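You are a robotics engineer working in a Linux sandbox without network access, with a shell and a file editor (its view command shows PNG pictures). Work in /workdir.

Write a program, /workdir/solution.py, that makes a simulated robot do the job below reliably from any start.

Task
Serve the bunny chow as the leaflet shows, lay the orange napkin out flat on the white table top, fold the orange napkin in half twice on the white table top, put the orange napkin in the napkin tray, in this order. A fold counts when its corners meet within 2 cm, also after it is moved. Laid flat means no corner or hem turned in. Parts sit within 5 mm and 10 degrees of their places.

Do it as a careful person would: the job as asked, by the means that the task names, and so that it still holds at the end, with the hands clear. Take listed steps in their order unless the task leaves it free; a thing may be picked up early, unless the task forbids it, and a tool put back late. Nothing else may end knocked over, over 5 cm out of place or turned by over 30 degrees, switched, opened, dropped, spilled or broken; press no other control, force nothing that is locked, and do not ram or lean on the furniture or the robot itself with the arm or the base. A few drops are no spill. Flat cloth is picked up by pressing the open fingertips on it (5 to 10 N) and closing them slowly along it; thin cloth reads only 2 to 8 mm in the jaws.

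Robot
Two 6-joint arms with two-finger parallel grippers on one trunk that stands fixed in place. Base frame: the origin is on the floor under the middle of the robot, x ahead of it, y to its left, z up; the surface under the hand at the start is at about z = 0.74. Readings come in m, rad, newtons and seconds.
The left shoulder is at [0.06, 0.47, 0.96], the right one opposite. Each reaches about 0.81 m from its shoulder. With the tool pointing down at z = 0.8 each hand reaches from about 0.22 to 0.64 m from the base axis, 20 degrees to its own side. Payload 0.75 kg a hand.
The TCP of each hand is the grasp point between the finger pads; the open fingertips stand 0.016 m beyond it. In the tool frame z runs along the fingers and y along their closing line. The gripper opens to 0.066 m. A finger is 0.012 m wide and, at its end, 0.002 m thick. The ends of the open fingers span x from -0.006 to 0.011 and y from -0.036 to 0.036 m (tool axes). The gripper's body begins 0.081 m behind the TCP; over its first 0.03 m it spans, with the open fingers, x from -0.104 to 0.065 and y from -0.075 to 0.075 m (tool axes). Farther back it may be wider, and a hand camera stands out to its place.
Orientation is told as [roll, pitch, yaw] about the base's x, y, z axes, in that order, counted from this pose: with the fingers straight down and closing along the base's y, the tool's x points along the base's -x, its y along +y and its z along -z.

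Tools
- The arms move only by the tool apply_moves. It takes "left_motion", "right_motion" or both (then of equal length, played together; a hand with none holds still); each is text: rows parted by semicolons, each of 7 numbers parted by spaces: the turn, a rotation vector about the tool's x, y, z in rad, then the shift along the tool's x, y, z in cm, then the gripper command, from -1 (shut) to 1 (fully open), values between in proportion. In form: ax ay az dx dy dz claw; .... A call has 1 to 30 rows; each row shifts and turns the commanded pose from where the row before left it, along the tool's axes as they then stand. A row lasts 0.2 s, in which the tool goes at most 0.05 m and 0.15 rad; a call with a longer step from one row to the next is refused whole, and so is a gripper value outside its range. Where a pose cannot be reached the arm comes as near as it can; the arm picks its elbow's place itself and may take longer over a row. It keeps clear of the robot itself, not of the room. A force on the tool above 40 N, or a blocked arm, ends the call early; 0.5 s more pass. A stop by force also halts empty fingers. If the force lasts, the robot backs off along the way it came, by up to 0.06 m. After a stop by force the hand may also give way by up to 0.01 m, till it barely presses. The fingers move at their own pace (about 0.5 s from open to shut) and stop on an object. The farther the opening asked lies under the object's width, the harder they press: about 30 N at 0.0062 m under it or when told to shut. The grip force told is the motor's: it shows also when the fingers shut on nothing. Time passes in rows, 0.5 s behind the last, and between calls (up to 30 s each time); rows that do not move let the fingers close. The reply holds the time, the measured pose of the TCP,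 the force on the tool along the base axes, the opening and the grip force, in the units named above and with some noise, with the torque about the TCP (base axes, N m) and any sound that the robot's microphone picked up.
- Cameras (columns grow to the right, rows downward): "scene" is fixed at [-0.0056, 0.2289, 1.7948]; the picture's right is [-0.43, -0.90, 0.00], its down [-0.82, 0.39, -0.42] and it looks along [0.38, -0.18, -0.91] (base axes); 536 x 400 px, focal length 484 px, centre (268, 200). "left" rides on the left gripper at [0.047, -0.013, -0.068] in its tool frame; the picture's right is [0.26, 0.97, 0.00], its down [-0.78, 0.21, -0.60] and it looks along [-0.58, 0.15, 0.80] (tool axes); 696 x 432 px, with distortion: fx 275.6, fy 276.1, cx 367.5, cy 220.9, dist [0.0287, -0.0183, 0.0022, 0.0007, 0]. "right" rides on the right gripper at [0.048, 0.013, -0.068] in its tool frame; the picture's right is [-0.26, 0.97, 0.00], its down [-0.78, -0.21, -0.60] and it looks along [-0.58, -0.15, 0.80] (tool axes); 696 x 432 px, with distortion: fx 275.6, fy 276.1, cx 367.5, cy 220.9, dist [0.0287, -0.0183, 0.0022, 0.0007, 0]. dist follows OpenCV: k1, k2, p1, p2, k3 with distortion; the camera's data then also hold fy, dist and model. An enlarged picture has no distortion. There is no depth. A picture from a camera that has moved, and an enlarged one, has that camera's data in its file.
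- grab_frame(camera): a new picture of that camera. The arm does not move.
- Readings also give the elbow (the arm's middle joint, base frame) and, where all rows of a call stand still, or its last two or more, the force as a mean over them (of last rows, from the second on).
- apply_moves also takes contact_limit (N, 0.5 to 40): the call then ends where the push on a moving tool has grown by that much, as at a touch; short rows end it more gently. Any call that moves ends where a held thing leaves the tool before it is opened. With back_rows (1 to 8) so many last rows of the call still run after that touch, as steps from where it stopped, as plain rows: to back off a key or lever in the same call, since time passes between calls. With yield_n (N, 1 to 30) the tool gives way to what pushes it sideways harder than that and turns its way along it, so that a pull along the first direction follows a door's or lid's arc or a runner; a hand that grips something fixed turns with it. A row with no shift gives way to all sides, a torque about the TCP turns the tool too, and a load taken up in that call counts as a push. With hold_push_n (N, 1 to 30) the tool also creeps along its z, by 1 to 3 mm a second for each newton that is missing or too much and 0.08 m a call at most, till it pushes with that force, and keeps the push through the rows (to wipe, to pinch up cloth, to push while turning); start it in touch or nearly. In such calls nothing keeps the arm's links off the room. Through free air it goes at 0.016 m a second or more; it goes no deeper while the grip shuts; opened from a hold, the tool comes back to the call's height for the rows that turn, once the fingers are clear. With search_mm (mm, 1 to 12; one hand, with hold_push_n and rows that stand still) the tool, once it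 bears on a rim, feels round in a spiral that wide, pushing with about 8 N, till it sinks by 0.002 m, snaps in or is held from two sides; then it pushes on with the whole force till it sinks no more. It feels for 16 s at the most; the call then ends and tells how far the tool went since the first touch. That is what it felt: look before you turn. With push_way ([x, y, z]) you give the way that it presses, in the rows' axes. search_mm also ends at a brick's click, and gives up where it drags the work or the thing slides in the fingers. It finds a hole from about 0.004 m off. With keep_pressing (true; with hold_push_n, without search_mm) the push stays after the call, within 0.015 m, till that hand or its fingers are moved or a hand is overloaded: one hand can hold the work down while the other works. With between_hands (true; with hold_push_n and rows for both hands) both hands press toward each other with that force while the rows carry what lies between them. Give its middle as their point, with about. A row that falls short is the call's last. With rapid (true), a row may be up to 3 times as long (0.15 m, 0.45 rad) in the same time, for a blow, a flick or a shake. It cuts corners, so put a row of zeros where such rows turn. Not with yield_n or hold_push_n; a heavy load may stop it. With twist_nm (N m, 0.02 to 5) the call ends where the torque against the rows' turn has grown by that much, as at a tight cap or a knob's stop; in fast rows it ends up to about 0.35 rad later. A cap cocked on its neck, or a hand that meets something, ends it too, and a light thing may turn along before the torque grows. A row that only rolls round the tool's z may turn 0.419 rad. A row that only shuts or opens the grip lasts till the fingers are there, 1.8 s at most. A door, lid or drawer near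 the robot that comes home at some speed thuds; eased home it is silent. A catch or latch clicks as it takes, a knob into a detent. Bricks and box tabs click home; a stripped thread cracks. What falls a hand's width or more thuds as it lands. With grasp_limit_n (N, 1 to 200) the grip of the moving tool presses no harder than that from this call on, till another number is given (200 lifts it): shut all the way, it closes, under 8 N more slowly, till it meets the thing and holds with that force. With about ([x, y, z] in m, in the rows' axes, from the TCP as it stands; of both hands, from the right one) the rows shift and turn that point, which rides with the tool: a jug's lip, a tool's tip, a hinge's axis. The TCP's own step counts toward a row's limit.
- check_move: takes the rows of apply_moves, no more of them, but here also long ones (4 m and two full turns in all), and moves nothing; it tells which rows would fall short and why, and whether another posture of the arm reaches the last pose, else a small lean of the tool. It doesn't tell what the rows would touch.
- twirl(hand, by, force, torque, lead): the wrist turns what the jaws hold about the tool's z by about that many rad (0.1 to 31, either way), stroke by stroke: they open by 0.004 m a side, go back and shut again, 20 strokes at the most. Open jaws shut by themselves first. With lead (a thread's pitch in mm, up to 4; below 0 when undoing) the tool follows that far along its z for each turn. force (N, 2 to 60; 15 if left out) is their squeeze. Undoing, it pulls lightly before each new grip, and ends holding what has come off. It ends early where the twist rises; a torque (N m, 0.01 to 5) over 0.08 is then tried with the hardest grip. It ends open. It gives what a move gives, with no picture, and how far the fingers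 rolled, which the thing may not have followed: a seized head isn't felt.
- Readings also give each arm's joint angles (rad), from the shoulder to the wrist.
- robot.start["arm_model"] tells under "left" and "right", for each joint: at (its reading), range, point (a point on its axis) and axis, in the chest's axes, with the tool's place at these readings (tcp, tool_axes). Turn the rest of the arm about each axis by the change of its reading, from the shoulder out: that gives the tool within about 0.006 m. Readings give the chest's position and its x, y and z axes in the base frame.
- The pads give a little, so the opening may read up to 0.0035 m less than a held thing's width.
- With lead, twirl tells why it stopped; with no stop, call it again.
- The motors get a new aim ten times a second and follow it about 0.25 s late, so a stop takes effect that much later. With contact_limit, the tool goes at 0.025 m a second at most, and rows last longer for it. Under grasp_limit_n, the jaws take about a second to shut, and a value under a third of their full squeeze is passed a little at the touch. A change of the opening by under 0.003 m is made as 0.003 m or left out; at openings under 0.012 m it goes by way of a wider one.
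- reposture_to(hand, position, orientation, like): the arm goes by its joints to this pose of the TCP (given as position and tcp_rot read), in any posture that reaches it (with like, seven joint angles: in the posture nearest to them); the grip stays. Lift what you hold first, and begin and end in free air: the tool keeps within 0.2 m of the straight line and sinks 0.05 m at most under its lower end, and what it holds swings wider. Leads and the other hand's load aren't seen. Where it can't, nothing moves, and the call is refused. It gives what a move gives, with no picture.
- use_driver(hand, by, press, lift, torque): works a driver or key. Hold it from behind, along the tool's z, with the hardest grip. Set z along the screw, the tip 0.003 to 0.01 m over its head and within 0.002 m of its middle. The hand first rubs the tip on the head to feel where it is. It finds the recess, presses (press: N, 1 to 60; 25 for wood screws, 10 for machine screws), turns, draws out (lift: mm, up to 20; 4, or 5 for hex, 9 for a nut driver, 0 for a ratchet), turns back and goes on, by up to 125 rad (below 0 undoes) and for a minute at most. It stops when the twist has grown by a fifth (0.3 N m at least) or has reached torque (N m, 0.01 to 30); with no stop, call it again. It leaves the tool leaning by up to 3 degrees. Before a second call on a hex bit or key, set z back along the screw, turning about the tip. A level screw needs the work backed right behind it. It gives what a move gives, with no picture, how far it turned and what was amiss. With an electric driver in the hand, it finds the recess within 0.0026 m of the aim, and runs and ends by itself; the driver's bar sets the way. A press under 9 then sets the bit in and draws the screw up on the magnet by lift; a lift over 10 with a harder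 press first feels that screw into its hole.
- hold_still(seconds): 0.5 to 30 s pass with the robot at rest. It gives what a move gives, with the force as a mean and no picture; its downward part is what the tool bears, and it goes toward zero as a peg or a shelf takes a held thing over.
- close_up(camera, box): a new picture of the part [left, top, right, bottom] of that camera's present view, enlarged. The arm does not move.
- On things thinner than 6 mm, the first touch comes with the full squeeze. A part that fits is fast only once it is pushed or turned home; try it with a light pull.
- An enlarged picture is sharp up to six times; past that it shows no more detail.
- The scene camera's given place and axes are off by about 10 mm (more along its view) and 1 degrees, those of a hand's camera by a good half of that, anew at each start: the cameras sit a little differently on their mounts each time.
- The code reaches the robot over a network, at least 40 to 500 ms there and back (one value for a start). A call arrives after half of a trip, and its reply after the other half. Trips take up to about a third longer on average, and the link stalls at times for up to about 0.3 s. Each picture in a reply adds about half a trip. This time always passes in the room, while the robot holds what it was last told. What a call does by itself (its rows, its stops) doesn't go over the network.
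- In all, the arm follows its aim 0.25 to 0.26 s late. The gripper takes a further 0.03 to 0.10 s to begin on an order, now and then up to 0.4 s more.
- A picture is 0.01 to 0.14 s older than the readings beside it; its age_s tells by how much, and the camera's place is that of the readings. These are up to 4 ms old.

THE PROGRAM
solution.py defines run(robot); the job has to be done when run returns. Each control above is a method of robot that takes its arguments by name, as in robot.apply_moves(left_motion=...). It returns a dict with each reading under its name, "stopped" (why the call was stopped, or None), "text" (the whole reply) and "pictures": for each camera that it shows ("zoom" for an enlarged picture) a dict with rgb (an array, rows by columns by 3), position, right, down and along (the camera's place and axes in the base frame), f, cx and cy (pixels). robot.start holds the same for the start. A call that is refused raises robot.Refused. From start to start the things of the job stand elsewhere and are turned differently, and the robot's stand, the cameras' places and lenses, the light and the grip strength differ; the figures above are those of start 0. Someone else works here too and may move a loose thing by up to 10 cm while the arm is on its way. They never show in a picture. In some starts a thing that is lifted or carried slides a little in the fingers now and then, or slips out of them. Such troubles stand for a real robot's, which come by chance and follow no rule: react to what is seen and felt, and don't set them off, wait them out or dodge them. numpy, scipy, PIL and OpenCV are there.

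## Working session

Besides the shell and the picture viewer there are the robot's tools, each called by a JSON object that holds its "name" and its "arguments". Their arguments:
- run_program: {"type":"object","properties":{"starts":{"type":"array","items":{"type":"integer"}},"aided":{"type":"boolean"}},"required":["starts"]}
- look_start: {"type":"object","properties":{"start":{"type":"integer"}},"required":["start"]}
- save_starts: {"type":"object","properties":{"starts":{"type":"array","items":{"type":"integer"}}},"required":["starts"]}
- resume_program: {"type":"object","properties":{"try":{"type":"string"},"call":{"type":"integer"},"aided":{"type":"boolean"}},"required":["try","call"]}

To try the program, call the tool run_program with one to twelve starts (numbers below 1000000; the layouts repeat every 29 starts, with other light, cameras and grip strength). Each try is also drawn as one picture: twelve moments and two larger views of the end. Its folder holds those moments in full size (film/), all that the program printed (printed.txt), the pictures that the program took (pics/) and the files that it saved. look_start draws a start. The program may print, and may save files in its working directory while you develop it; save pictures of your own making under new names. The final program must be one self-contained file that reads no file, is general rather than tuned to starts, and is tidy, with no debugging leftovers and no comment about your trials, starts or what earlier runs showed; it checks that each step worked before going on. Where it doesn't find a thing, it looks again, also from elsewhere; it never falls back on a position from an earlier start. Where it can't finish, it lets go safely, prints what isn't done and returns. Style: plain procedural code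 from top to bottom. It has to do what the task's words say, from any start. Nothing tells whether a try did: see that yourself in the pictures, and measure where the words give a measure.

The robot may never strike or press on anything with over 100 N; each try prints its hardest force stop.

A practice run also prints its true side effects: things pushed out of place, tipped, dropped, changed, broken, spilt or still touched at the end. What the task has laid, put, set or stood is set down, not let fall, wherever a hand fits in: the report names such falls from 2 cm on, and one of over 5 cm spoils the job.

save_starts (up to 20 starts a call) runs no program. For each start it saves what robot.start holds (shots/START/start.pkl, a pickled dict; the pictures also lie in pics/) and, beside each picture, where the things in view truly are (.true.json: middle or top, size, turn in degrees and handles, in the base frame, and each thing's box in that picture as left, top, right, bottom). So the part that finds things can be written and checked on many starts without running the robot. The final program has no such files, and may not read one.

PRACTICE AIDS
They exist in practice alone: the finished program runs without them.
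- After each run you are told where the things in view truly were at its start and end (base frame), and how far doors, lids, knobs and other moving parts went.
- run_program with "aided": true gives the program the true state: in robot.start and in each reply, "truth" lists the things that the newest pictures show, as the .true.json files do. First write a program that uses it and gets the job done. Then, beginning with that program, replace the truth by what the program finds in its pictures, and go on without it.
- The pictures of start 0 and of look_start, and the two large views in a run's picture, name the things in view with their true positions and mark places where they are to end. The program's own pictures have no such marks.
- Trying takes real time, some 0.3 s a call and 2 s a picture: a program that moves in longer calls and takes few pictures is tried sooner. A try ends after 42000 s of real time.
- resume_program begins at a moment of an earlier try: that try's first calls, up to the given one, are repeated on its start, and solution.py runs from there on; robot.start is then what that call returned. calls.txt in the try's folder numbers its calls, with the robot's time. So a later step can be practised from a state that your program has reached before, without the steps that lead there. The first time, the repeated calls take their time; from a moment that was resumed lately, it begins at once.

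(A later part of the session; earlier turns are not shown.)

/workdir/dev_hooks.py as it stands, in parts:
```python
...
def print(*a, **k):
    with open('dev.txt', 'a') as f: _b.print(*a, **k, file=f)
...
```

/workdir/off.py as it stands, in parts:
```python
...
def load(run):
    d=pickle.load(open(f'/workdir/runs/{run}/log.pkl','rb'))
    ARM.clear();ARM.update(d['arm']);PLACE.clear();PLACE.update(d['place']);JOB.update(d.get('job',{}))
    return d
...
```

```bash
cd /workdir && cat ex.py e38.py e40.py dev_hooks.py src/p9_run.py; cat show.sh; cat build.sh
```

```text
def resume(robot, base, tag):
    restore(robot, base + '_' + _os.getcwd().split('_')[-1], tag); _DEV['n'] = 0
def nap(tag=''):
    n = truth('orange napkin'); C = np.array(n['own_corners'])
    print(tag, ' '.join('%d,%d,%d' % (c[0] * 1e3, c[1] * 1e3, round(c[2] * 1e3 - 740)) for c in C), 'open', n['lies_open'], 'top', round(n['top_z'] * 1e3 - 740), 'd01,12,23,30,02,13', [int(round(1000*np.linalg.norm(C[a] - C[b]))) for a,b in ((0,1),(1,2),(2,3),(3,0),(0,2),(1,3))]); return C
def top(name='top'):
    vs=see_napkin();nap(name);Q=spread_corners(vs);topmap(name,vs,cloth_box()[:2],marks=Q[:,:2]);print('   Q',Q[:,3].round(2),(length(Q[:,:2]-np.roll(Q[:,:2],1,0))*1e3).round(),'area %.3f'%(cv2.contourArea((JOB['cloth']*1e3).astype(np.float32))/298**2));return vs,Q
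def RUN(): return int(_os.getcwd().split('/')[-1][:3])
def rel(tag=''):
    n=truth('orange napkin');C=np.array(n['own_corners']);D=length(C[:,None]-C[None])
    u=unit(C[:,:2].mean(0)-np.array(n['centre'][:2]));a=heading(u)+np.pi/4;R=(C-C[3]);R[:,:2]=np.c_[R[:,:2]@way(a),R[:,:2]@way(a+np.pi/2)]
    print(tag,'max %d'%round(D.max()*1e3),'rel',' '.join('%d,%d,%d'%tuple(np.round(r*1e3)) for r in R[:3]),'c3',(C[3]*1e3-[0,0,740]).round(),'open',n['lies_open'],'top',round(n['top_z']*1e3-740))
def meet(tag,fw=None):
    """each lifted corner less the corner that it is to meet: ahead, to the left, up"""
    n=truth('orange napkin');C=np.array(n['own_corners'])
    if fw is not None:
        o=np.argsort(C[:,:2]@fw);lf=np.array([-fw[1],fw[0]]);P=[(i,[j for j in o[2:] if (i-j)%2][0] if length(C[o[0]]-C[o[1]])<.1 else min(o[2:],key=lambda j:abs((C[j]-C[i])[:2]@lf))) for i in sorted(o[:2],key=lambda i:-C[i,1] if length(C[o[0]]-C[o[1]])>.1 else C[i,2])]
        _DEV['meet']=(fw,lf,P);nap(tag);return
    fw,lf,P=_DEV['meet']
    print(tag,' '.join('%d>%d: %d,%d,%d'%(i,j,round((C[i]-C[j])[:2]@fw*1e3),round((C[i]-C[j])[:2]@lf*1e3),round((C[i]-C[j])[2]*1e3)) for i,j in P),'open',n['lies_open'],'top',round(n['top_z']*1e3-740))
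def stack(tag, d=None):
    """corners less the lowest one: along d, to the left, up"""
    n=truth('orange napkin');C=np.array(n['own_corners'])
    if d is not None:
        a=C[:,:2]@d;o=np.argsort(-a);lf=np.array([-d[1],d[0]])
        if min(length(C[i]-C[j]) for i in range(4) for j in range(i))>.15:
            o=sorted(o[:2],key=lambda i:-C[i,:2]@lf);P=[(min((j for j in range(4) if j not in o),key=lambda j:abs((C[j]-C[i])[:2]@lf)),i) for i in o]
        else:
            tb=max(o[:2],key=lambda i:i in _DEV['tops']);lb=o[0]+o[1]-tb;ta=[i for i in _DEV['tops'] if i!=tb][0];la=6-tb-lb-ta;P=[(lb,tb),(la,tb),(ta,tb)]
        if len(P)==2: _DEV['tops']=[p[0] for p in P]
        _DEV['stack']=(d,lf,P)
    d,lf,P=_DEV['stack'];D=length(C[:,None]-C[None])
    print(tag,' '.join('%d>%d: %d,%d,%d'%(i,j,round((C[i]-C[j])[:2]@d*1e3),round((C[i]-C[j])[:2]@lf*1e3),round((C[i]-C[j])[2]*1e3)) for i,j in P),'| z',round(C[P[0][1],2]*1e3-740),'top',round(n['top_z']*1e3-740),'max %d'%round(D.max()*1e3) if len(P)==3 else '')
def side(tag,target,yaw,hand='left',r=0.05,dist=.075):
    travel(hand,unwound(hand,np.r_[target[:2]-dist*way(yaw),.80,0,-.65,yaw]),OPENING)
    v=look(hand);u=project(v,np.array([target]))[0];s=r*276/length(v['eye']-target)
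    p=JOB['robot'].close_up(camera=hand,box=[int(max(0,u[0]-s*1.6)),int(max(0,u[1]-s)),int(min(696,u[0]+s*1.6)),int(min(432,u[1]+s))])['pictures']['zoom']
    _DEV['n']+=1;cv2.imwrite('x%02d_%s.png'%(_DEV['n'],tag),p['rgb'][...,::-1])
def lax():
    _lil=globals()['lies_in_layers']
    def lies(layers):
        global spread_corners
        sc=spread_corners;got=[]
        def keep(v): got.append(sc(v));return got[-1]
        spread_corners=keep
        try: r=_lil(layers)
        finally: spread_corners=sc
        if r is None: print('   CHECK',layers,'BAD')
        return got[-1] if got else None
    globals()['lies_in_layers']=lies
_lil=lies_in_layers
def lies_in_layers(layers):
    global spread_corners
    sc=spread_corners;got=[]
    def keep(v): got.append(sc(v));return got[-1]
    spread_corners=keep
    try: r=_lil(layers)
    finally: spread_corners=sc
    print('   CHECK',layers,'ok' if r is not None else 'BAD')
    if layers==4: rel('F2')
    return got[-1] if got else None
_lay=lay_flat
def lay_flat():
    r=_lay()
    if r is None:
        print('LAY FAILED');checkpoint('layfail');v=see_napkin()
        if v and cloth_share()>.88: return spread_corners(v)
    return r
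_tighten=tighten
def tighten(c):
    checkpoint('pull%d'%_DEV['calls']);_tighten(c)
_run=run
def run(robot):
    try: _run(robot)
    finally:
        print('END',JOB['done'],JOB['reply']['time'])
        for n in JOB['done'][:6]: seat_truth(n)
        dump()
_sh=set_opening
def set_opening(h,o,*a,**k):
    r=_sh(h,o,*a,**k);R=JOB['reply']
    print('  open',o,R['time'],[(R[x+'_finger_gap'],R[x+'_grasp_force']) for x in HANDS],{k:v for k,v in R.items() if not k.startswith(('left_','right_','chest')) and k not in('text','pictures','truth','time')});stack('     ')
    return r
def lay_down(r,f): pass
def run(robot):
    resume(robot,'111','flat')
    try: first_fold(JOB['Q'])
    finally: dump()


# ---- development hooks
import pickle as _pk, time as _time, copy as _copy, os as _os
np.set_printoptions(precision=4, suppress=True, linewidth=170)
_LOG = []
_DEV = dict(calls=0, n=0, truth={})
_mv = make_view
def make_view(hand, picture):
    v = _mv(hand, picture)
    _LOG.append(dict(hand=hand, picture=picture, reply={k: x for k, x in JOB['reply'].items() if k != 'pictures'}, arm=_copy.deepcopy(ARM), place=_copy.deepcopy(PLACE), level=dict(LEVEL), tag=JOB.get('tag'), truth=_copy.deepcopy(_DEV['truth']), call=_DEV['calls']))
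    v['n'] = len(_LOG) - 1
    return v
class _Proxy:
    def __init__(s, r):
        s.r = r; s.start = r.start; s.Refused = r.Refused; s.note(r.start)
    def note(s, reply):
        for t in reply.get('truth', []): _DEV['truth'][t['name']] = t
    def __getattr__(s, k):
        f = getattr(s.r, k)
        def g(**a):
            r = f(**a); _DEV['calls'] += 1; s.note(r)
            if k == 'apply_moves' and (r['stopped'] or any(' hand' in q for q in r)): print('   [%d] stop:' % _DEV['calls'], (r['stopped'] or '')[11:70], [(q[:5], r[q][7:80]) for q in r if ' hand out' in q])
            return r
        return g
_begin = begin
def begin(robot):
    _begin(_Proxy(robot))
def truth(name):
    for k, t in _DEV['truth'].items():
        if name in k and 'centre' in t: return t
def checkpoint(tag):
    print('checkpoint', tag, 'call', _DEV['calls'], 'time', JOB['reply']['time'])
    _pk.dump(dict(arm=ARM, place=PLACE, level=LEVEL, dev=_DEV, job={k: v for k, v in JOB.items() if k != 'robot'}), open('ck_%s.pkl' % tag, 'wb'))
def restore(robot, run, tag):
    d = _pk.load(open('/workdir/runs/%s/ck_%s.pkl' % (run, tag), 'rb'))
    ARM.update(d['arm']); [a.setdefault('trail', TRAIL.copy()) for a in ARM.values()]; PLACE.update(d['place']); LEVEL.update(d.get('level', {})); JOB.update(d['job']); _DEV.update(d['dev']); JOB['robot'] = _Proxy(robot)
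def dump():
    _pk.dump(dict(log=_LOG, jl=_JL, arm=ARM, place=PLACE, start=JOB['robot'].start, job={k: v for k, v in JOB.items() if k not in ('robot', 'reply')}), open('log.pkl', 'wb'))
def st(tag='', hands=HANDS):
    r = JOB['reply']
    print(tag, 't', r['time'], *['%s %s F%s gap %.4f g%.0f' % (h[0], where(h).round(4), r[h + '_wrist_force'], gap(h), r[h + '_grasp_force']) for h in hands])
def snap(name, cam='scene', at=None, rad=0.3):
    r = JOB['robot']
    if cam == 'scene' and at is not None:
        if 'scene' not in _DEV: _DEV['scene'] = {k: v for k, v in r.grab_frame(camera='scene')['pictures']['scene'].items() if k != 'rgb'}
        p = _DEV['scene']; l = (np.asarray(at) - p['position']) @ camera_axes(p); u, v = l[:2] / l[2] * p['f'] + [p['cx'], p['cy']]; s = rad * p['f'] / l[2]
        p = r.close_up(camera='scene', box=[int(max(0, u - s * 1.34)), int(max(0, v - s)), int(min(536, u + s * 1.34)), int(min(400, v + s))])['pictures']['zoom']
    elif cam == 'scene': p = r.grab_frame(camera=cam)['pictures'][cam]
    else: p = r.grab_frame(camera=cam)['pictures'][cam]; make_view(cam, p)
    _DEV['n'] += 1
    cv2.imwrite('x%02d_%s.png' % (_DEV['n'], name), p['rgb'][..., ::-1])
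def nap(tag=''):
    n = truth('orange napkin'); C = np.array(n['own_corners'])
    print(tag, 'nap', n['own_corners'], n['lies_open'], n['top_z'], np.round([np.linalg.norm(C[a] - C[(a + 1) % 4]) for a in range(4)], 3), {k: v for k, v in n.items() if k not in ('own_corners', 'lies_open', 'top_z', 'box', 'name', 'corners', 'centre')}); return C
def topmap(name, views, c, rad=.22, marks=()):
    pts = at_height(grid(np.asarray(c[:2]) - rad, np.asarray(c[:2]) + rad, rad / 320), TABLE)
    im = np.dstack([from_above(views, [np.where(v['free'], v['rgb'][..., k] / v['white'][k] * 200, np.nan).astype(np.float32) for v in views], pts) for k in (2, 1, 0)])
    im = np.ascontiguousarray(np.clip(np.nan_to_num(im), 0, 255).astype(np.uint8)[::-1, ::-1])
    px = lambda p: (int((c[1] + rad - p[1]) * 320 / rad), int((c[0] + rad - p[0]) * 320 / rad))
    for x in np.arange(0, .9, .1):
        for y in np.arange(-.7, .8, .1): cv2.drawMarker(im, px((x, y)), (255, 0, 0), 0, 7)
    cv2.putText(im, '%.2f %.2f' % tuple(c[:2]), (500, 630), 0, .6, (255, 0, 0), 2)
    t = truth('orange napkin')
    for i, p in enumerate(t['own_corners'] if t else []): cv2.circle(im, px(p), 3, (0, 255, 0), -1); cv2.putText(im, str(i), px(p), 0, .6, (0, 160, 0), 2)
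    for p in marks: cv2.circle(im, px(p), 5, (255, 0, 255), 1)
    _DEV['n'] += 1; cv2.imwrite('x%02d_%s.png' % (_DEV['n'], name), im)
_NM={'loaf':'curry','plug':'plug','spoon':'spoon','chutney':'chutney','carrot':'carrot','raita':'raita'}
def seat_truth(n):
    b,t=truth('board'),truth(_NM[n]);B=np.r_[b['centre'][:2],np.radians(b['yaw'])]
    print('   TRUE',n,((own_frame(B,np.array(t['centre']))-SEATS[n][:2])*1e3).round(1),'yaw',round(np.degrees(wrap(np.radians(t['yaw'])-B[2],PERIOD.get(n,1e-9)))),'tilt',t['tilt'],t['foot_top_z'])
_JL = []
_play0 = play
def play(paths, **o):
    q0 = {h: (inverse(h, *ARM[h]['aim']), read_joints(h)) for h in paths}
    cm = {h: joints_for(h, np.asarray(p)[:, :6]) + ARM[h]['lead'] for h, p in paths.items()}
    r = _play0(paths, **o)
    for h in paths: _JL.append(dict(hand=h, c0=q0[h][0], q0=q0[h][1], cmd=cm[h], q=read_joints(h), ok=r, o=o, call=_DEV['calls'], tag=JOB.get('tag'), F=JOB['reply'][h + '_wrist_force'], gap=gap(h)))
    return r
import builtins as _b
def say(*a): _b.print(*a); print(*a)
def print(*a, **k):
    with open('dev.txt', 'a') as f: _b.print(*a, **k, file=f)
def aim_truth(view, name, hold):
    t = truth(_NM[name]); tip, tool = view['tool']; mid = tip + tool @ (hold[0] + hold[1] @ [0, 0, SIZE[name][3] / 2])
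    base = truth('curry') if name == 'plug' else truth('board'); est = PLACE['loaf' if name == 'plug' else 'board']
    if t and base: print('   EST-TRUE held', ((mid - t['centre']) * 1e3).round(1), 'base', ((est[:2] - base['centre'][:2]) * 1e3).round(1), 'yaw %.0f' % np.degrees(where(view['hand'])[5]))


# ---------------------------------------------------------------- the job

NAPKIN_STEPS = ("napkin laid flat", "first fold", "second fold", "napkin in the tray")


def serve_all():
    """Look over the table and put the parts on the board in the leaflet's order.  True if all sit there."""
    views = survey(0.0) or survey(0.03) or survey(-0.04)
    if not views:
        return False
    find_things(views[:6])
    JOB["home"] = PLACE["board"].copy()
    draw_out_board()
    for name in SEATS:
        JOB['tag'] = name  #D
        if not serve(name):
            return False
        JOB["done"].append(name)
    checkpoint('served')  #D
    return True


def fold_twice():
    """Spread the napkin and fold it twice.  Gives the direction of the last fold, or None."""
    JOB["done"] = list(SEATS)
    corners = lay_flat()
    if corners is None:
        return None
    JOB["done"].append("napkin laid flat")
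    JOB['Q'] = corners; checkpoint('flat')  #D
    return fold_flat(corners)


def fold_flat(corners):
    corners = lies_in_layers(2) if first_fold(corners) else None
    if corners is None:
        return False
    JOB["done"].append("first fold")
    JOB['Q'] = corners; checkpoint('f1')  #D
    return second_fold(corners)


def do_napkin():
    JOB["spot"] = napkin_spot()
    print('NAPKIN spot', JOB['spot'], JOB['edge'], PLACE.get('leaflet'), PLACE['tray'])  #D
    make_room()
    checkpoint('room')  #D
    if not fold_twice():
        return
    JOB["done"].append("second fold")
    checkpoint('f2')  #D
    if put_in_tray():
        JOB["done"].append("napkin in the tray")
    checkpoint('tray')  #D
    if slide_board(JOB["home"]):
        JOB["done"].append("board back in its place")


def run(robot):
    begin(robot)
    for hand in HANDS:
        renew_aim(hand)
    if serve_all():
        do_napkin()
    for hand in HANDS:
        park(hand)
    missing = [step for step in (*SEATS, *NAPKIN_STEPS, "board back in its place") if step not in JOB["done"]]
    if missing:
        print("Not done:", ", ".join(missing))
#!/bin/bash
# show.sh N: dev.txt of the newest N runs, and a montage with one row for each
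cd /workdir; R=$(ls -d runs/* | tail -$1); for r in $R; do echo "== $r"; cat $r/dev.txt | cut -c1-${4:-230}; done
python3 - "${2:-330}" "${3:-x*}" $R <<'P'
import sys,cv2,numpy as np,glob
H=int(sys.argv[1]);rows=[]
for r in sys.argv[3:]:
    ims=[]
    for f in sorted(glob.glob(r+'/'+sys.argv[2]+'.png')):
        i=cv2.imread(f);i=cv2.resize(i,(int(H*i.shape[1]/i.shape[0]),H),interpolation=cv2.INTER_AREA);cv2.putText(i,r.split('start')[1]+':'+f.split('/')[-1][1:-4],(2,14),0,.5,(0,120,0),2);ims.append(i)
    rows+=ims
L=[[]]
for i in rows:
    if sum(k.shape[1] for k in L[-1])+i.shape[1]>2000: L.append([])
    L[-1].append(i)
L=[np.hstack(l) for l in L];W=max(r.shape[1] for r in L)
cv2.imwrite('v/a.png',np.vstack([np.pad(r,((0,0),(0,W-r.shape[1]),(0,0))) for r in L]))
P
#!/bin/bash
# build.sh [experiment files]: concatenates the sources into solution.py; with none, the final program
cd /workdir
if [ -n "$1" ]; then cat src/p*.py dev_hooks.py "$@" > solution.py; else cat src/p*.py | grep -v '#D$' > solution.py; fi
cat src/p*.py | grep -v '#D$' > lib.py; python3 -m py_compile solution.py lib.py
```

```bash
cd /workdir && cat src/p4_room.py; grep -n "def press" -A28 src/*.py; grep -n "def lower" -A16 src/*.py; grep -n "def push_felt" -A8 src/*.py
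```

```text
# ---------------------------------------------------------------- keeping clear

# The hand's body as boxes of (x from, x to, half y, back from, back to), counted from the fingertips.
HAND_BOXES = ((-0.04, 0.028, 0.078, 0.088, 0.122), (0.028, 0.062, 0.024, 0.085, 0.11),
              (-0.12, -0.04, 0.027, 0.11, 0.155), (-0.043, 0.025, 0.04, 0.13, 0.21))
DECK_FRONT, DECK_TOP = 0.165, 0.89


def hand_points(opening):
    """Points on the hand's surface in the tool's axes, the fingers' ends left out."""
    points = [(x, sign * (opening / 2 + y), -back) for back in (0.008, 0.018, 0.03, 0.045, 0.06, 0.075)
              for x in (-0.005 - 0.4 * back, 0.0, 0.005 + 0.26 * back)
              for y in (0.09 * back, 0.002 + min(0.42 * back, 0.028)) for sign in (-1, 1)]
    for low, high, half, *backs in HAND_BOXES:
        points += [(x, y, -back) for x in np.linspace(low, high, 3) for y in np.linspace(-half, half, 2 + int(half / 0.015))
                   for back in backs]
    return np.array(points)


def clearance(poses, points, skip=()):
    """For each pose, how near these points of the hand come to anything."""
    points = poses[..., None, :3] + points @ np.swapaxes(attitude(poses), -1, -2)
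    gaps = [points[..., 2] - TABLE + 0.012, np.maximum(points[..., 0] - DECK_FRONT + 0.01, points[..., 2] - DECK_TOP)]
    gaps += [np.maximum(*distance_to(name, points)) for name in PLACE if name in SIZE and name not in skip]
    if "leaflet" in PLACE:
        aside = np.abs(own_frame(PLACE["leaflet"], points)[..., 1]) - LEAFLET_HALF
        gaps.append(np.max([0.9 * before_leaflet(points), aside, points[..., 2] - TABLE - LEAFLET_HEIGHT], 0) - 0.004)
    return np.min(gaps, 0).min(-1)


def unwound(hand, poses):
    """These poses, with each yaw on the turn that the wrist can take."""
    poses, outward = np.array(poses, float), bearing(hand, poses)
    poses[..., 5] = outward + wrap(poses[..., 5] - outward)
    return poses


def strain(hand, poses):
    """0 where the arm is at ease, rising to 1 near its limits and to 100 beyond them."""
    q = joints_for(hand, poses)
    room = np.minimum(q - JOINT_LOW, JOINT_HIGH - q).min(-1)
    return np.where(reachable(hand, poses), np.maximum(np.clip(1 - room / 0.2, 0, 1), np.clip(2 - q[..., 2] / 0.4, 0, 1)), 100.0)


def backed(poses, by):
    """These poses, drawn back along the fingers."""
    poses = np.array(poses, float)
    poses[..., :3] -= by * attitude(poses)[..., 2]
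    return poses


def combinations(*choices):
    return np.stack(np.meshgrid(*choices, indexing="ij"), -1).reshape(-1, len(choices))


def travel(hand, goal, opening=None, load=None, skip=(), pace=0.03):
    """Go to a pose over whatever lies between; load holds points of what the hand carries."""
    start = ARM[hand]["goal"]
    points = np.vstack([hand_points(OPENING if load is None else gap(hand)), [[0, 0, 0]] if load is None else load])
    best = (-1.0, None)
    for height, pull in combinations(max(start[2], goal[2]) + np.arange(0, 0.15, 0.015), [0.0, 0.1]):
        first, last = np.r_[start[:2], height, start[3:]], np.r_[goal[:2], height, goal[3:]]
        middle = (first + last) / 2
        middle[0] = max(middle[0] - pull, min(middle[0], 0.32))
        room = clearance(np.vstack([np.linspace(first, middle, 12)[1:], np.linspace(middle, last, 12)[:-1]]), points, skip).min()
        if room > best[0] + 0.003:
            best = (room, [first, middle, last, goal] if pull else [first, last, goal])
        if room > 0.028:
            break
    return glide({hand: best[1]}, pace, opening)


def park(hand):
    if length(ARM[hand]["goal"] - rest_pose(hand)) > 0.01:
        travel(hand, rest_pose(hand))


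def view_pose(hand, target, distance, yaw=None):
    """A clear pose from which the hand's camera looks down on this point as steeply as it can."""
    target = at_height(target, TABLE)
    yaw = bearing(hand, target) / 2 if yaw is None else yaw
    angles = combinations([-0.3, 0.0, 0.3], np.arange(-0.7, 0.55, 0.1), yaw + np.arange(-1.2, 1.3, 0.3))
    poses = unwound(hand, aim_camera(hand, target, distance, angles))
    eyes, _ = camera_at(hand, poses[:, :3], attitude(poses), ARM[hand]["fault"])
    cost = (length(unit(eyes - target)[:, :2]) * 3 + np.abs(angles[:, 0]) + np.abs(angles[:, 2] - yaw) * 0.4 + strain(hand, poses)
            + 50 * (clearance(poses, hand_points(OPENING)) < 0.035) + 50 * (poses[:, 2] < TABLE + 0.09))
    return poses[cost.argmin()]


def nearer_hand(point):
    return "left" if point[1] > 0.05 else "right"


def look_at(hand, target, distance, **carrying):
    park(other(hand))
    travel(hand, view_pose(hand, target, distance), **(carrying or {"opening": OPENING}))
    return look(hand)


# ---------------------------------------------------------------- touching down

def push_felt(hand):
    return JOB["reply"][hand + "_wrist_force"][2] - ARM[hand]["idle"]


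def lower(poses, heights):
    """Come down to these poses through these heights, noting at the first what force is felt in free air."""
    for step, height in enumerate(heights):
        creep({hand: raised(pose, height) for hand, pose in poses.items()}, pace=0.012)
        if not step:
            for hand in poses:
                ARM[hand]["idle"] = JOB["reply"][hand + "_wrist_force"][2]


def press(hands, force, deepest=0.004):
    """Lean the shoulders on until the hands push down with this force, or have sunk that far below their goals."""
    for _ in range(8):
        weak = [hand for hand in hands if push_felt(hand) < force - 1 and where(hand)[2] > ARM[hand]["goal"][2] - deepest]
        if not weak:
            return
        for hand in weak:
            ARM[hand]["lead"][1] += np.clip((force - push_felt(hand)) / 700, 0.002, 0.012)
        play({hand: [np.r_[ARM[hand]["goal"], ARM[hand]["opening"]]] * 2 for hand in weak})
src/p4_room.py:117:def press(hands, force, deepest=0.004):
src/p4_room.py-118-    """Lean the shoulders on until the hands push down with this force, or have sunk that far below their goals."""
src/p4_room.py-119-    for _ in range(8):
src/p4_room.py-120-        weak = [hand for hand in hands if push_felt(hand) < force - 1 and where(hand)[2] > ARM[hand]["goal"][2] - deepest]
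src/p4_room.py-121-        if not weak:
src/p4_room.py-122-            return
src/p4_room.py-123-        for hand in weak:
src/p4_room.py-124-            ARM[hand]["lead"][1] += np.clip((force - push_felt(hand)) / 700, 0.002, 0.012)
src/p4_room.py-125-        play({hand: [np.r_[ARM[hand]["goal"], ARM[hand]["opening"]]] * 2 for hand in weak})
src/p4_room.py:108:def lower(poses, heights):
src/p4_room.py-109-    """Come down to these poses through these heights, noting at the first what force is felt in free air."""
src/p4_room.py-110-    for step, height in enumerate(heights):
src/p4_room.py-111-        creep({hand: raised(pose, height) for hand, pose in poses.items()}, pace=0.012)
src/p4_room.py-112-        if not step:
src/p4_room.py-113-            for hand in poses:
src/p4_room.py-114-                ARM[hand]["idle"] = JOB["reply"][hand + "_wrist_force"][2]
src/p4_room.py-115-
src/p4_room.py-116-
src/p4_room.py-117-def press(hands, force, deepest=0.004):
src/p4_room.py-118-    """Lean the shoulders on until the hands push down with this force, or have sunk that far below their goals."""
src/p4_room.py-119-    for _ in range(8):
src/p4_room.py-120-        weak = [hand for hand in hands if push_felt(hand) < force - 1 and where(hand)[2] > ARM[hand]["goal"][2] - deepest]
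src/p4_room.py-121-        if not weak:
src/p4_room.py-122-            return
src/p4_room.py-123-        for hand in weak:
src/p4_room.py-124-            ARM[hand]["lead"][1] += np.clip((force - push_felt(hand)) / 700, 0.002, 0.012)
src/p4_room.py:104:def push_felt(hand):
src/p4_room.py-105-    return JOB["reply"][hand + "_wrist_force"][2] - ARM[hand]["idle"]
src/p4_room.py-106-
src/p4_room.py-107-
src/p4_room.py-108-def lower(poses, heights):
src/p4_room.py-109-    """Come down to these poses through these heights, noting at the first what force is felt in free air."""
src/p4_room.py-110-    for step, height in enumerate(heights):
src/p4_room.py-111-        creep({hand: raised(pose, height) for hand, pose in poses.items()}, pace=0.012)
src/p4_room.py-112-        if not step:
```

```bash
cd /workdir && ls runs | tail -12; tail -40 runs/119_start14/calls.txt; cat runs/119_start14/dev.txt 2>/dev/null | head -60
```

```text
111_start17
111_start2
111_start3
111_start7
112_start14
113_start14
114_start14
115_start14
116_start14
117_start14
118_start14
119_start14
297 437.7 s apply_moves
298 443.3 s apply_moves
299 448.0 s apply_moves
300 448.1 s grab_frame
301 448.2 s grab_frame
302 450.0 s apply_moves
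303 450.1 s grab_frame
304 450.3 s grab_frame
305 452.7 s apply_moves
306 452.8 s grab_frame
307 459.1 s apply_moves
308 463.7 s apply_moves
309 464.9 s apply_moves
310 465.9 s apply_moves
311 466.9 s apply_moves
312 467.7 s apply_moves
313 468.7 s apply_moves
314 469.7 s apply_moves
315 470.7 s apply_moves
316 472.3 s apply_moves
317 477.0 s apply_moves
318 481.0 s apply_moves
319 481.1 s grab_frame
320 481.3 s grab_frame
321 483.3 s apply_moves
322 483.4 s grab_frame
323 483.6 s grab_frame
324 485.9 s apply_moves
325 486.1 s grab_frame
326 490.6 s apply_moves
327 496.4 s apply_moves
328 497.6 s apply_moves
329 498.6 s apply_moves
330 499.6 s apply_moves
331 500.4 s apply_moves
332 501.4 s apply_moves
333 502.5 s apply_moves
334 505.5 s apply_moves
335 506.8 s apply_moves
336 507.9 s apply_moves
FOLD 1 [-1.   -0.01] 2>1: -286,-2,0 3>0: -292,-5,0 | z 1 top 8 
   cost [np.float64(0.0), np.float64(0.0)]
   touch [(array([ 0.3, -0.1,  2.7]), 8.5), (array([ 1. , -0.5,  2.9]), 6.1)]  open 0.013 505.5 [(0.0138, 0.0), (0.0125, 2.0)] {'stopped': None, "left joints allow a turn about the tool's z of": [1.92, -4.014], "right joints allow a turn about the tool's z of": [4.014, -2.094]}
      2>1: -256,1,0 3>0: -261,0,0 | z 1 top 25 
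   gathered 2>1: -256,1,0 3>0: -261,0,0 | z 1 top 25 
   lift [np.float64(4.6), np.float64(3.3)]  open 0.0 507.9 [(0.0018, 33.2), (0.0018, 33.5)] {'stopped': None, "left joints allow a turn about the tool's z of": [1.92, -4.014], "right joints allow a turn about the tool's z of": [4.014, -2.094]}
      2>1: -258,0,0 3>0: -262,-2,0 | z 1 top 24 
 gap [0.0018, 0.0018]
   pinched 2>1: -258,0,0 3>0: -262,-2,0 | z 1 top 24 
```

```bash
cd /workdir && cat > t56.py <<'E'
import pickle,glob,numpy as np,sys
for r in sorted(glob.glob('runs/111_start*'))[:12]:
    try: d=pickle.load(open(r+'/log.pkl','rb'))
    except Exception as e: print(r,e);continue
    T={int(l.split()[0]):float(l.split()[1]) for l in open(r+'/calls.txt') if l[0].isdigit()}
    J=d['jl'];last={}
    out=[]
    for j in J:
        h=j['hand'];c=j['call']
        if len(j['cmd'])==1 and h in last and j['gap']<0.012 and j['tag']=='spoon':
            out.append('%d%s %.1fs %.1f>%.1f Fz%.0f'%(c,h[0],T[c]-T[c-1],last[h]['gap']*1e3,j['gap']*1e3,last[h]['F'][2]))
        last[h]=j
    print(r,' | '.join(out))
E
python3 t56.py | cut -c1-900
```

```text
runs/111_start1 222r 1.6s 24.5>10.9 Fz4 | 223r 1.1s 10.9>10.9 Fz3 | 230r 1.4s 10.9>10.9 Fz4 | 231r 1.2s 10.9>10.9 Fz4 | 232r 1.1s 10.9>10.9 Fz4 | 233r 1.1s 10.9>10.9 Fz4 | 237r 1.2s 10.9>10.9 Fz7 | 285l 5.9s 12.6>2.1 Fz9 | 285r 5.9s 12.6>4.2 Fz10 | 286l 1.2s 2.1>2.1 Fz10 | 286r 1.2s 4.2>4.2 Fz10 | 287l 1.1s 2.1>2.1 Fz11 | 287r 1.1s 4.2>4.2 Fz9 | 288l 1.1s 2.1>2.1 Fz10 | 288r 1.1s 4.2>4.2 Fz10 | 290l 1.3s 2.1>2.1 Fz-7 | 290r 1.3s 2.1>2.1 Fz-5 | 291l 1.3s 2.1>2.1 Fz-6 | 291r 1.3s 2.1>2.1 Fz-5 | 292l 1.4s 2.1>2.1 Fz5 | 292r 1.4s 2.1>2.1 Fz2 | 293l 1.2s 2.1>2.1 Fz2 | 293r 1.2s 2.1>2.1 Fz4 | 294l 1.3s 2.1>2.1 Fz2 | 294r 1.3s 2.1>2.1 Fz4 | 295l 1.4s 2.1>2.1 Fz4 | 295r 1.4s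 2.1>2.1 Fz3 | 296l 1.3s 2.1>2.1 Fz2 | 296r 1.3s 2.1>2.1 Fz4 | 300l 1.3s 2.1>2.1 Fz4 | 300r 1.3s 2.1>2.1 Fz-5 | 318l 1.1s 0.0>0.0 Fz4 | 318r 1.1s 0.0>0.0 Fz4 | 319l 1.1s 0.0>0.0 Fz5 | 319r 1.1s 0.0>0.0 Fz4 | 338l 1.3s 0.0>0.0
runs/111_start10 192r 1.8s 24.0>10.9 Fz4 | 193r 1.0s 10.9>10.9 Fz4 | 200r 0.9s 10.9>10.9 Fz3 | 201r 1.0s 10.9>10.9 Fz3 | 202r 0.9s 10.9>10.9 Fz4 | 203r 1.0s 10.9>10.9 Fz3 | 204r 0.9s 10.9>10.9 Fz4 | 206r 1.0s 10.9>10.9 Fz2 | 220r 1.6s 24.8>10.5 Fz4 | 221r 1.0s 10.5>10.5 Fz10 | 234r 2.1s 24.5>10.2 Fz4 | 235r 0.9s 10.2>10.2 Fz7 | 248r 1.8s 24.5>10.5 Fz4 | 249r 0.9s 10.5>10.5 Fz5 | 255r 1.0s 10.4>10.4 Fz4 | 256r 0.9s 10.4>10.4 Fz4 | 257r 1.0s 10.4>10.4 Fz4 | 258r 0.9s 10.4>10.4 Fz3 | 261r 0.9s 10.5>10.4 Fz7 | 275r 1.8s 23.8>10.5 Fz5 | 276r 1.0s 10.5>10.5 Fz9 | 283r 1.5s 10.4>10.4 Fz3 | 284r 0.9s 10.4>10.4 Fz5 | 285r 1.4s 10.4>10.4 Fz3 | 286r 1.4s 10.4>10.4 Fz3 | 288r 1.0s 0.0>0.0 Fz1 | 339l 1.6s 29.1>0.0 Fz4 | 340l 1.0s 0.0>0.0 Fz3 | 363l 5.8s 11.6>2.4 Fz10 | 363r 5.8s 12.2>3.9 Fz11 | 364l 0.9s 2.4>2.4 Fz10 | 364r 0.9s 3.9>3.9 Fz11 | 365l 1.0s 2.4>2.4 Fz9 | 365r 1.0s 3.9>3.9 Fz11 | 366l 0.9
runs/111_start11 196r 1.3s 24.2>10.8 Fz4 | 197r 0.8s 10.8>10.8 Fz2 | 204r 0.8s 10.8>10.8 Fz3 | 205r 0.7s 10.8>10.8 Fz3 | 206r 0.8s 10.8>10.8 Fz4 | 207r 0.8s 10.8>10.8 Fz3 | 211r 0.8s 10.8>10.8 Fz7 | 261l 5.6s 10.8>3.1 Fz11 | 261r 5.6s 11.2>2.2 Fz11 | 262l 0.7s 3.1>3.1 Fz9 | 262r 0.7s 2.2>2.2 Fz11 | 263l 0.8s 3.1>3.1 Fz10 | 263r 0.8s 2.2>2.2 Fz11 | 264l 0.8s 3.1>3.1 Fz9 | 264r 0.8s 2.2>2.2 Fz10 | 266l 0.9s 2.0>2.0 Fz-5 | 266r 0.9s 2.2>2.2 Fz-5 | 267l 0.9s 2.0>2.0 Fz-5 | 267r 0.9s 2.2>2.2 Fz2 | 268l 0.9s 2.0>2.0 Fz3 | 268r 0.9s 2.2>2.2 Fz3 | 269l 0.9s 2.0>2.0 Fz3 | 269r 0.9s 2.2>2.2 Fz4 | 270l 0.9s 2.0>2.0 Fz2 | 270r 0.9s 2.2>2.2 Fz4 | 271l 0.9s 2.0>2.0 Fz3 | 271r 0.9s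 2.2>2.2 Fz2 | 272l 0.9s 2.0>2.0 Fz3 | 272r 0.9s 2.2>2.2 Fz2 | 273l 0.9s 2.0>2.0 Fz2 | 273r 0.9s 2.2>2.2 Fz3 | 274l 0.9s 2.0>2.0 Fz2 | 274r 0.9s 2.2>2.2 Fz2 | 275l 1.0s 2.0>2.0 Fz2 | 275r 1.0s 2.2>2.2 Fz4 | 279l 0.9s 2.0>2.0 
runs/111_start12 193r 1.4s 23.5>10.9 Fz2 | 194r 0.8s 10.9>10.9 Fz2 | 200r 0.8s 10.9>10.9 Fz4 | 201r 0.7s 10.9>10.9 Fz4 | 202r 0.9s 10.9>10.9 Fz4 | 203r 0.8s 10.9>10.9 Fz4 | 208r 0.8s 10.9>10.9 Fz11 | 258l 5.7s 13.4>4.3 Fz10 | 258r 5.7s 11.6>3.1 Fz9 | 259l 0.8s 4.3>4.3 Fz9 | 259r 0.8s 3.1>3.1 Fz9 | 260l 0.7s 4.3>4.3 Fz10 | 260r 0.7s 3.1>3.1 Fz9 | 261l 0.8s 4.3>4.3 Fz9 | 261r 0.8s 3.1>3.1 Fz9 | 263l 1.0s 1.9>1.9 Fz-7 | 263r 1.0s 2.4>2.4 Fz-7 | 264l 1.0s 1.9>1.9 Fz-7 | 264r 1.0s 2.4>2.4 Fz4 | 265l 0.9s 1.9>1.9 Fz5 | 265r 0.9s 2.4>2.4 Fz2 | 266l 0.9s 1.9>1.9 Fz4 | 266r 0.9s 2.4>2.4 Fz3 | 267l 1.0s 1.9>1.9 Fz4 | 267r 1.0s 2.4>2.4 Fz2 | 268l 0.9s 1.9>1.9 Fz3 | 268r 0.9s 2.4>2.4 Fz3 | 269l 0.9s 1.9>1.9 Fz5 | 269r 0.9s 2.4>2.4 Fz3 | 270l 1.0s 1.9>1.9 Fz2 | 270r 1.0s 2.4>2.4 Fz4 | 271l 0.9s 1.9>1.9 Fz5 | 271r 0.9s 2.4>2.4 Fz3 | 272l 1.0s 1.9>1.9 Fz3 | 272r 1.0s 2.4>2.4 Fz4 | 276l 0.8s 1.9>2.0 Fz-
runs/111_start13 190r 1.4s 23.4>11.0 Fz-2 | 191r 0.8s 11.0>11.0 Fz-1 | 197r 0.8s 11.0>11.0 Fz4 | 198r 0.8s 11.0>11.0 Fz4 | 199r 0.8s 11.0>11.0 Fz4 | 200r 0.8s 11.0>11.0 Fz4 | 202r 1.0s 11.0>11.0 Fz8 | 216r 1.2s 23.8>10.8 Fz3 | 217r 0.8s 10.8>10.8 Fz4 | 223r 0.8s 10.8>10.8 Fz5 | 224r 0.8s 10.8>10.8 Fz4 | 225r 0.8s 10.8>10.8 Fz4 | 226r 0.8s 10.8>10.8 Fz5 | 230r 0.9s 10.8>10.8 Fz14 | 282l 1.0s 12.8>1.6 Fz12 | 282r 1.0s 12.6>2.1 Fz9 | 284l 0.9s 1.6>1.6 Fz-5 | 284r 0.9s 2.1>2.1 Fz-6 | 285l 1.0s 1.6>1.6 Fz2 | 285r 1.0s 2.1>2.1 Fz3 | 286l 1.0s 1.6>1.6 Fz2 | 286r 1.0s 2.1>2.1 Fz4 | 287l 0.9s 1.6>1.6 Fz3 | 287r 0.9s 2.1>2.1 Fz2 | 288l 1.0s 1.6>1.6 Fz2 | 288r 1.0s 2.1>2.1 Fz1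 | 289l 1.0s 1.6>1.6 Fz3 | 289r 1.0s 2.1>2.1 Fz3 | 290l 0.9s 1.6>1.6 Fz1 | 290r 0.9s 2.1>2.1 Fz2 | 291l 1.0s 1.6>1.6 Fz2 | 291r 1.0s 2.1>2.1 Fz2 | 292l 0.9s 1.6>1.6 Fz2 | 292r 0.9s 2.1>2.1 Fz4 | 296l 0.8s 1.6>1.6 Fz4 | 296r 0.
runs/111_start14 200r 1.2s 23.8>9.7 Fz8 | 201r 0.8s 9.7>9.7 Fz5 | 207r 0.9s 9.7>9.7 Fz3 | 208r 1.0s 9.7>9.7 Fz4 | 209r 0.8s 9.7>9.7 Fz5 | 210r 0.8s 9.7>9.7 Fz-8 | 211r 0.9s 9.7>9.7 Fz-9 | 213r 0.9s 9.7>9.7 Fz5 | 215r 0.8s 9.7>9.7 Fz6 | 275l 5.6s 13.8>1.8 Fz10 | 275r 5.6s 14.0>2.5 Fz9 | 276l 0.8s 1.8>1.8 Fz10 | 276r 0.8s 2.5>2.5 Fz8 | 277l 0.8s 1.8>1.8 Fz10 | 277r 0.8s 2.5>2.5 Fz7 | 278l 0.8s 1.8>1.8 Fz9 | 278r 0.8s 2.5>2.5 Fz7 | 280l 1.0s 1.8>1.8 Fz-6 | 280r 1.0s 2.2>2.2 Fz-6 | 281l 1.0s 1.8>1.8 Fz-5 | 281r 1.0s 2.2>2.2 Fz4 | 282l 0.9s 1.8>1.8 Fz2 | 282r 0.9s 2.2>2.2 Fz4 | 283l 1.0s 1.8>1.8 Fz3 | 283r 1.0s 2.2>2.2 Fz4 | 284l 1.0s 1.8>1.8 Fz-0 | 284r 1.0s 2.2>2.2 Fz2 | 285l 0.9s 1.8>1.8 Fz3 | 285r 0.9s 2.2>2.2 Fz3 | 286l 1.0s 1.8>1.8 Fz3 | 286r 1.0s 2.2>2.2 Fz2 | 287l 0.9s 1.8>1.8 Fz3 | 287r 0.9s 2.2>2.2 Fz4 | 288l 1.0s 1.8>1.8 Fz2 | 288r 1.0s 2.2>2.2 Fz5 | 289l 0.9s 1.8>1.8 Fz2 | 289r 0.
runs/111_start15 221r 1.6s 25.7>10.8 Fz2 | 222r 0.9s 10.8>10.8 Fz4 | 233r 0.9s 10.8>10.8 Fz3 | 234r 1.2s 10.8>10.8 Fz2 | 235r 0.9s 10.8>10.8 Fz4 | 236r 0.9s 10.8>10.8 Fz3 | 237r 1.0s 10.8>10.8 Fz2 | 238r 0.9s 10.8>10.8 Fz4 | 239r 1.1s 10.8>10.8 Fz4 | 243r 0.9s 10.8>10.8 Fz9 | 304l 5.8s 11.9>3.5 Fz11 | 304r 5.8s 11.3>2.7 Fz10 | 305l 0.9s 3.5>3.5 Fz12 | 305r 0.9s 2.7>2.7 Fz10 | 306l 1.0s 3.5>3.5 Fz13 | 306r 1.0s 2.7>2.7 Fz11 | 307l 0.9s 3.5>3.5 Fz11 | 307r 0.9s 2.7>2.7 Fz10 | 309l 1.1s 1.9>1.9 Fz-5 | 309r 1.1s 2.4>2.4 Fz-5 | 310l 1.0s 1.9>1.9 Fz-3 | 310r 1.0s 2.4>2.4 Fz-5 | 311l 1.1s 1.9>1.9 Fz3 | 311r 1.1s 2.4>2.4 Fz3 | 312l 1.1s 1.9>1.9 Fz3 | 312r 1.1s 2.4>2.4 Fz3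 | 313l 1.3s 1.9>1.9 Fz1 | 313r 1.3s 2.4>2.4 Fz1 | 314l 1.0s 1.9>1.9 Fz1 | 314r 1.0s 2.4>2.4 Fz2 | 315l 1.1s 1.9>1.9 Fz1 | 315r 1.1s 2.4>2.4 Fz3 | 316l 1.2s 1.9>1.9 Fz1 | 316r 1.2s 2.4>2.4 Fz1 | 317l 1.1s 1.9>1.9 Fz2 | 317r 1.1s
runs/111_start16 196l 1.4s 24.1>10.9 Fz3 | 197l 0.9s 10.9>10.9 Fz4 | 203l 0.8s 10.6>10.6 Fz3 | 204l 0.9s 10.6>10.6 Fz2 | 205l 0.9s 10.6>10.6 Fz4 | 206l 0.9s 10.6>10.6 Fz4 | 209l 0.9s 10.9>10.6 Fz8 | 283l 0.9s 0.0>0.0 Fz4 | 284l 0.9s 0.0>0.0 Fz3 | 312l 5.7s 12.6>4.5 Fz9 | 312r 5.7s 12.3>3.4 Fz10 | 313l 0.8s 4.5>4.5 Fz10 | 313r 0.8s 3.4>3.4 Fz11 | 314l 0.9s 4.5>4.5 Fz9 | 314r 0.9s 3.4>3.4 Fz10 | 315l 0.9s 4.5>4.5 Fz8 | 315r 0.9s 3.4>3.4 Fz11 | 317l 1.1s 1.7>1.7 Fz-6 | 317r 1.1s 2.0>2.0 Fz-6 | 318l 1.0s 1.7>1.7 Fz4 | 318r 1.0s 2.0>2.0 Fz1 | 319l 1.2s 1.7>1.7 Fz3 | 319r 1.2s 2.0>2.0 Fz4 | 320l 1.0s 1.7>1.7 Fz4 | 320r 1.0s 2.0>2.0 Fz3 | 321l 1.0s 1.7>1.7 Fz3 | 321r 1.0s 2.0>2.0 Fz3 | 325l 0.9s 1.7>1.7 Fz-5 | 325r 0.9s 2.0>2.0 Fz-5 | 344l 0.8s 0.0>0.0 Fz4 | 344r 0.8s 0.0>0.0 Fz4 | 345l 0.9s 0.0>0.0 Fz3 | 345r 0.9s 0.0>0.0 Fz3 | 365l 0.9s 0.0>0.0 Fz3 | 365r 0.9s 0.0>0.0 Fz4 | 366l 0.9s 0.0>0.0 
runs/111_start17 200l 1.4s 24.4>10.0 Fz10 | 201l 0.8s 10.0>10.0 Fz6 | 212l 0.9s 9.4>9.4 Fz4 | 213l 0.8s 9.4>9.4 Fz5 | 214l 0.8s 9.4>9.4 Fz4 | 215l 0.9s 9.4>9.4 Fz4 | 216l 0.8s 9.4>9.4 Fz4 | 220l 0.9s 9.4>9.4 Fz8 | 223l 1.2s 10.0>9.4 Fz1 | 224l 0.9s 9.4>9.4 Fz1 | 227l 0.8s 10.0>9.4 Fz1 | 228l 0.8s 9.4>9.4 Fz1 | 243r 1.6s 24.3>10.5 Fz6 | 244r 0.9s 10.5>10.5 Fz10 | 250r 0.8s 10.4>10.4 Fz-2 | 251r 0.8s 10.4>10.4 Fz1 | 252r 0.9s 10.4>10.4 Fz3 | 253r 0.8s 10.4>10.4 Fz1 | 254r 0.8s 10.4>10.4 Fz2 | 255r 0.9s 10.4>10.4 Fz4 | 257r 0.8s 10.4>10.4 Fz6 | 321l 0.8s 0.0>0.0 Fz2 | 322l 0.9s 0.0>0.0 Fz4 | 343l 5.6s 12.0>3.1 Fz9 | 343r 5.6s 12.0>2.3 Fz11 | 344l 1.0s 3.1>3.1 Fz10 |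 344r 1.0s 2.3>2.3 Fz10 | 345l 0.8s 3.1>3.1 Fz9 | 345r 0.8s 2.3>2.3 Fz10 | 346l 0.8s 3.1>3.1 Fz10 | 346r 0.8s 2.3>2.3 Fz11 | 348l 1.3s 2.0>2.0 Fz-5 | 348r 1.3s 2.2>2.2 Fz-6 | 349l 1.0s 2.0>2.0 Fz-3 | 349r 1.0s 2.2>2.2 Fz3 | 350l 
runs/111_start2 202r 1.6s 24.8>10.9 Fz4 | 203r 1.2s 10.9>10.9 Fz3 | 209r 1.2s 10.6>10.6 Fz2 | 210r 1.2s 10.6>10.6 Fz3 | 211r 1.3s 10.6>10.6 Fz4 | 212r 1.2s 10.6>10.6 Fz-6 | 213r 1.2s 10.6>10.6 Fz4 | 216r 1.3s 10.6>10.6 Fz6 | 255l 6.0s 11.6>1.7 Fz11 | 255r 6.0s 11.2>5.0 Fz7 | 256l 1.2s 1.7>1.7 Fz10 | 256r 1.2s 5.0>5.0 Fz8 | 257l 1.2s 1.7>1.7 Fz9 | 257r 1.2s 5.0>5.0 Fz8 | 258l 1.1s 1.7>1.7 Fz9 | 258r 1.1s 5.0>5.0 Fz8 | 260l 1.5s 1.7>1.7 Fz-6 | 260r 1.5s 1.7>1.7 Fz-6 | 261l 1.3s 1.7>1.7 Fz1 | 261r 1.3s 1.7>1.7 Fz1 | 262l 1.4s 1.7>1.7 Fz4 | 262r 1.4s 1.7>1.7 Fz4 | 263l 1.3s 1.7>1.7 Fz2 | 263r 1.3s 1.7>1.7 Fz4 | 264l 1.3s 1.7>1.7 Fz2 | 264r 1.3s 1.7>1.7 Fz2 | 265l 1.4s 1.7>1.7 Fz4 | 265r 1.4s 1.7>1.7 Fz4 | 266l 1.4s 1.7>1.7 Fz4 | 266r 1.4s 1.7>1.7 Fz4 | 267l 1.3s 1.7>1.7 Fz3 | 267r 1.3s 1.7>1.7 Fz4 | 268l 1.4s 1.7>1.7 Fz2 | 268r 1.4s 1.7>1.7 Fz4 | 269l 1.3s 1.7>1.7 Fz2 | 269r 1.3s 1.7>1.7 Fz4
runs/111_start3 213r 1.3s 23.9>10.8 Fz2 | 214r 0.8s 10.8>10.8 Fz3 | 227r 0.8s 11.0>11.0 Fz6 | 228r 0.7s 11.0>11.0 Fz4 | 229r 0.8s 11.0>11.0 Fz4 | 230r 0.7s 11.0>11.0 Fz3 | 231r 0.8s 11.0>11.0 Fz0 | 232r 0.8s 11.0>11.0 Fz1 | 233r 0.7s 11.0>11.0 Fz3 | 237r 0.7s 11.0>11.0 Fz12 | 287l 5.5s 14.2>5.0 Fz8 | 287r 5.5s 11.5>2.3 Fz11 | 288l 0.8s 5.0>5.0 Fz9 | 288r 0.8s 2.3>2.3 Fz10 | 289l 0.7s 5.0>5.0 Fz8 | 289r 0.7s 2.3>2.3 Fz10 | 290l 0.8s 5.0>5.0 Fz8 | 290r 0.8s 2.3>2.3 Fz10 | 292l 0.9s 2.0>2.0 Fz-5 | 292r 0.9s 2.3>2.3 Fz-6 | 293l 0.9s 2.0>2.0 Fz-6 | 293r 0.9s 2.3>2.3 Fz-7 | 294l 0.9s 2.0>2.0 Fz4 | 294r 0.9s 2.3>2.3 Fz4 | 295l 0.9s 2.0>2.0 Fz4 | 295r 0.9s 2.3>2.3 Fz4 |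 296l 0.9s 2.0>2.0 Fz1 | 296r 0.9s 2.3>2.3 Fz5 | 297l 0.9s 2.0>2.0 Fz2 | 297r 0.9s 2.3>2.3 Fz3 | 298l 1.0s 2.0>2.0 Fz1 | 298r 1.0s 2.3>2.3 Fz4 | 299l 0.9s 2.0>2.0 Fz2 | 299r 0.9s 2.3>2.3 Fz3 | 300l 0.9s 2.0>2.0 Fz3 | 300r 0.9s 2.3
runs/111_start7 217r 1.7s 24.0>9.8 Fz9 | 218r 1.1s 9.8>9.8 Fz6 | 230r 1.1s 9.8>9.8 Fz4 | 231r 1.1s 9.8>9.8 Fz4 | 232r 1.1s 9.8>9.8 Fz3 | 233r 1.1s 9.8>9.8 Fz3 | 234r 1.2s 9.8>9.8 Fz-9 | 235r 1.3s 9.8>9.8 Fz-8 | 236r 1.2s 9.8>9.8 Fz4 | 238r 1.1s 9.8>9.8 Fz10 | 252r 1.7s 24.0>10.9 Fz3 | 253r 1.1s 10.9>10.9 Fz3 | 259r 1.1s 10.9>10.9 Fz4 | 260r 1.2s 10.9>10.9 Fz4 | 261r 1.1s 10.9>10.9 Fz4 | 262r 1.1s 10.9>10.9 Fz2 | 263r 1.1s 10.9>10.9 Fz4 | 266r 1.1s 10.9>10.9 Fz7 | 330l 1.1s 0.0>0.0 Fz4 | 331l 1.2s 0.0>0.0 Fz4 | 360l 5.9s 11.0>3.8 Fz9 | 360r 5.9s 11.5>2.6 Fz10 | 361l 1.1s 3.8>3.8 Fz10 | 361r 1.1s 2.6>2.6 Fz9 | 362l 1.1s 3.8>3.8 Fz9 | 362r 1.1s 2.6>2.6 Fz10 | 363l 1.1s 3.8>3.8 Fz9 | 363r 1.1s 2.6>2.6 Fz10 | 365l 1.4s 1.8>1.8 Fz-6 | 365r 1.4s 2.4>2.4 Fz-6 | 366l 1.2s 1.8>1.8 Fz-4 | 366r 1.2s 2.4>2.4 Fz-6 | 367l 1.3s 1.8>1.8 Fz3 | 367r 1.3s 2.4>2.4 Fz4 | 368l 1.3s 1.8>1.8 Fz3 | 368r 1.3s 2.4>
```

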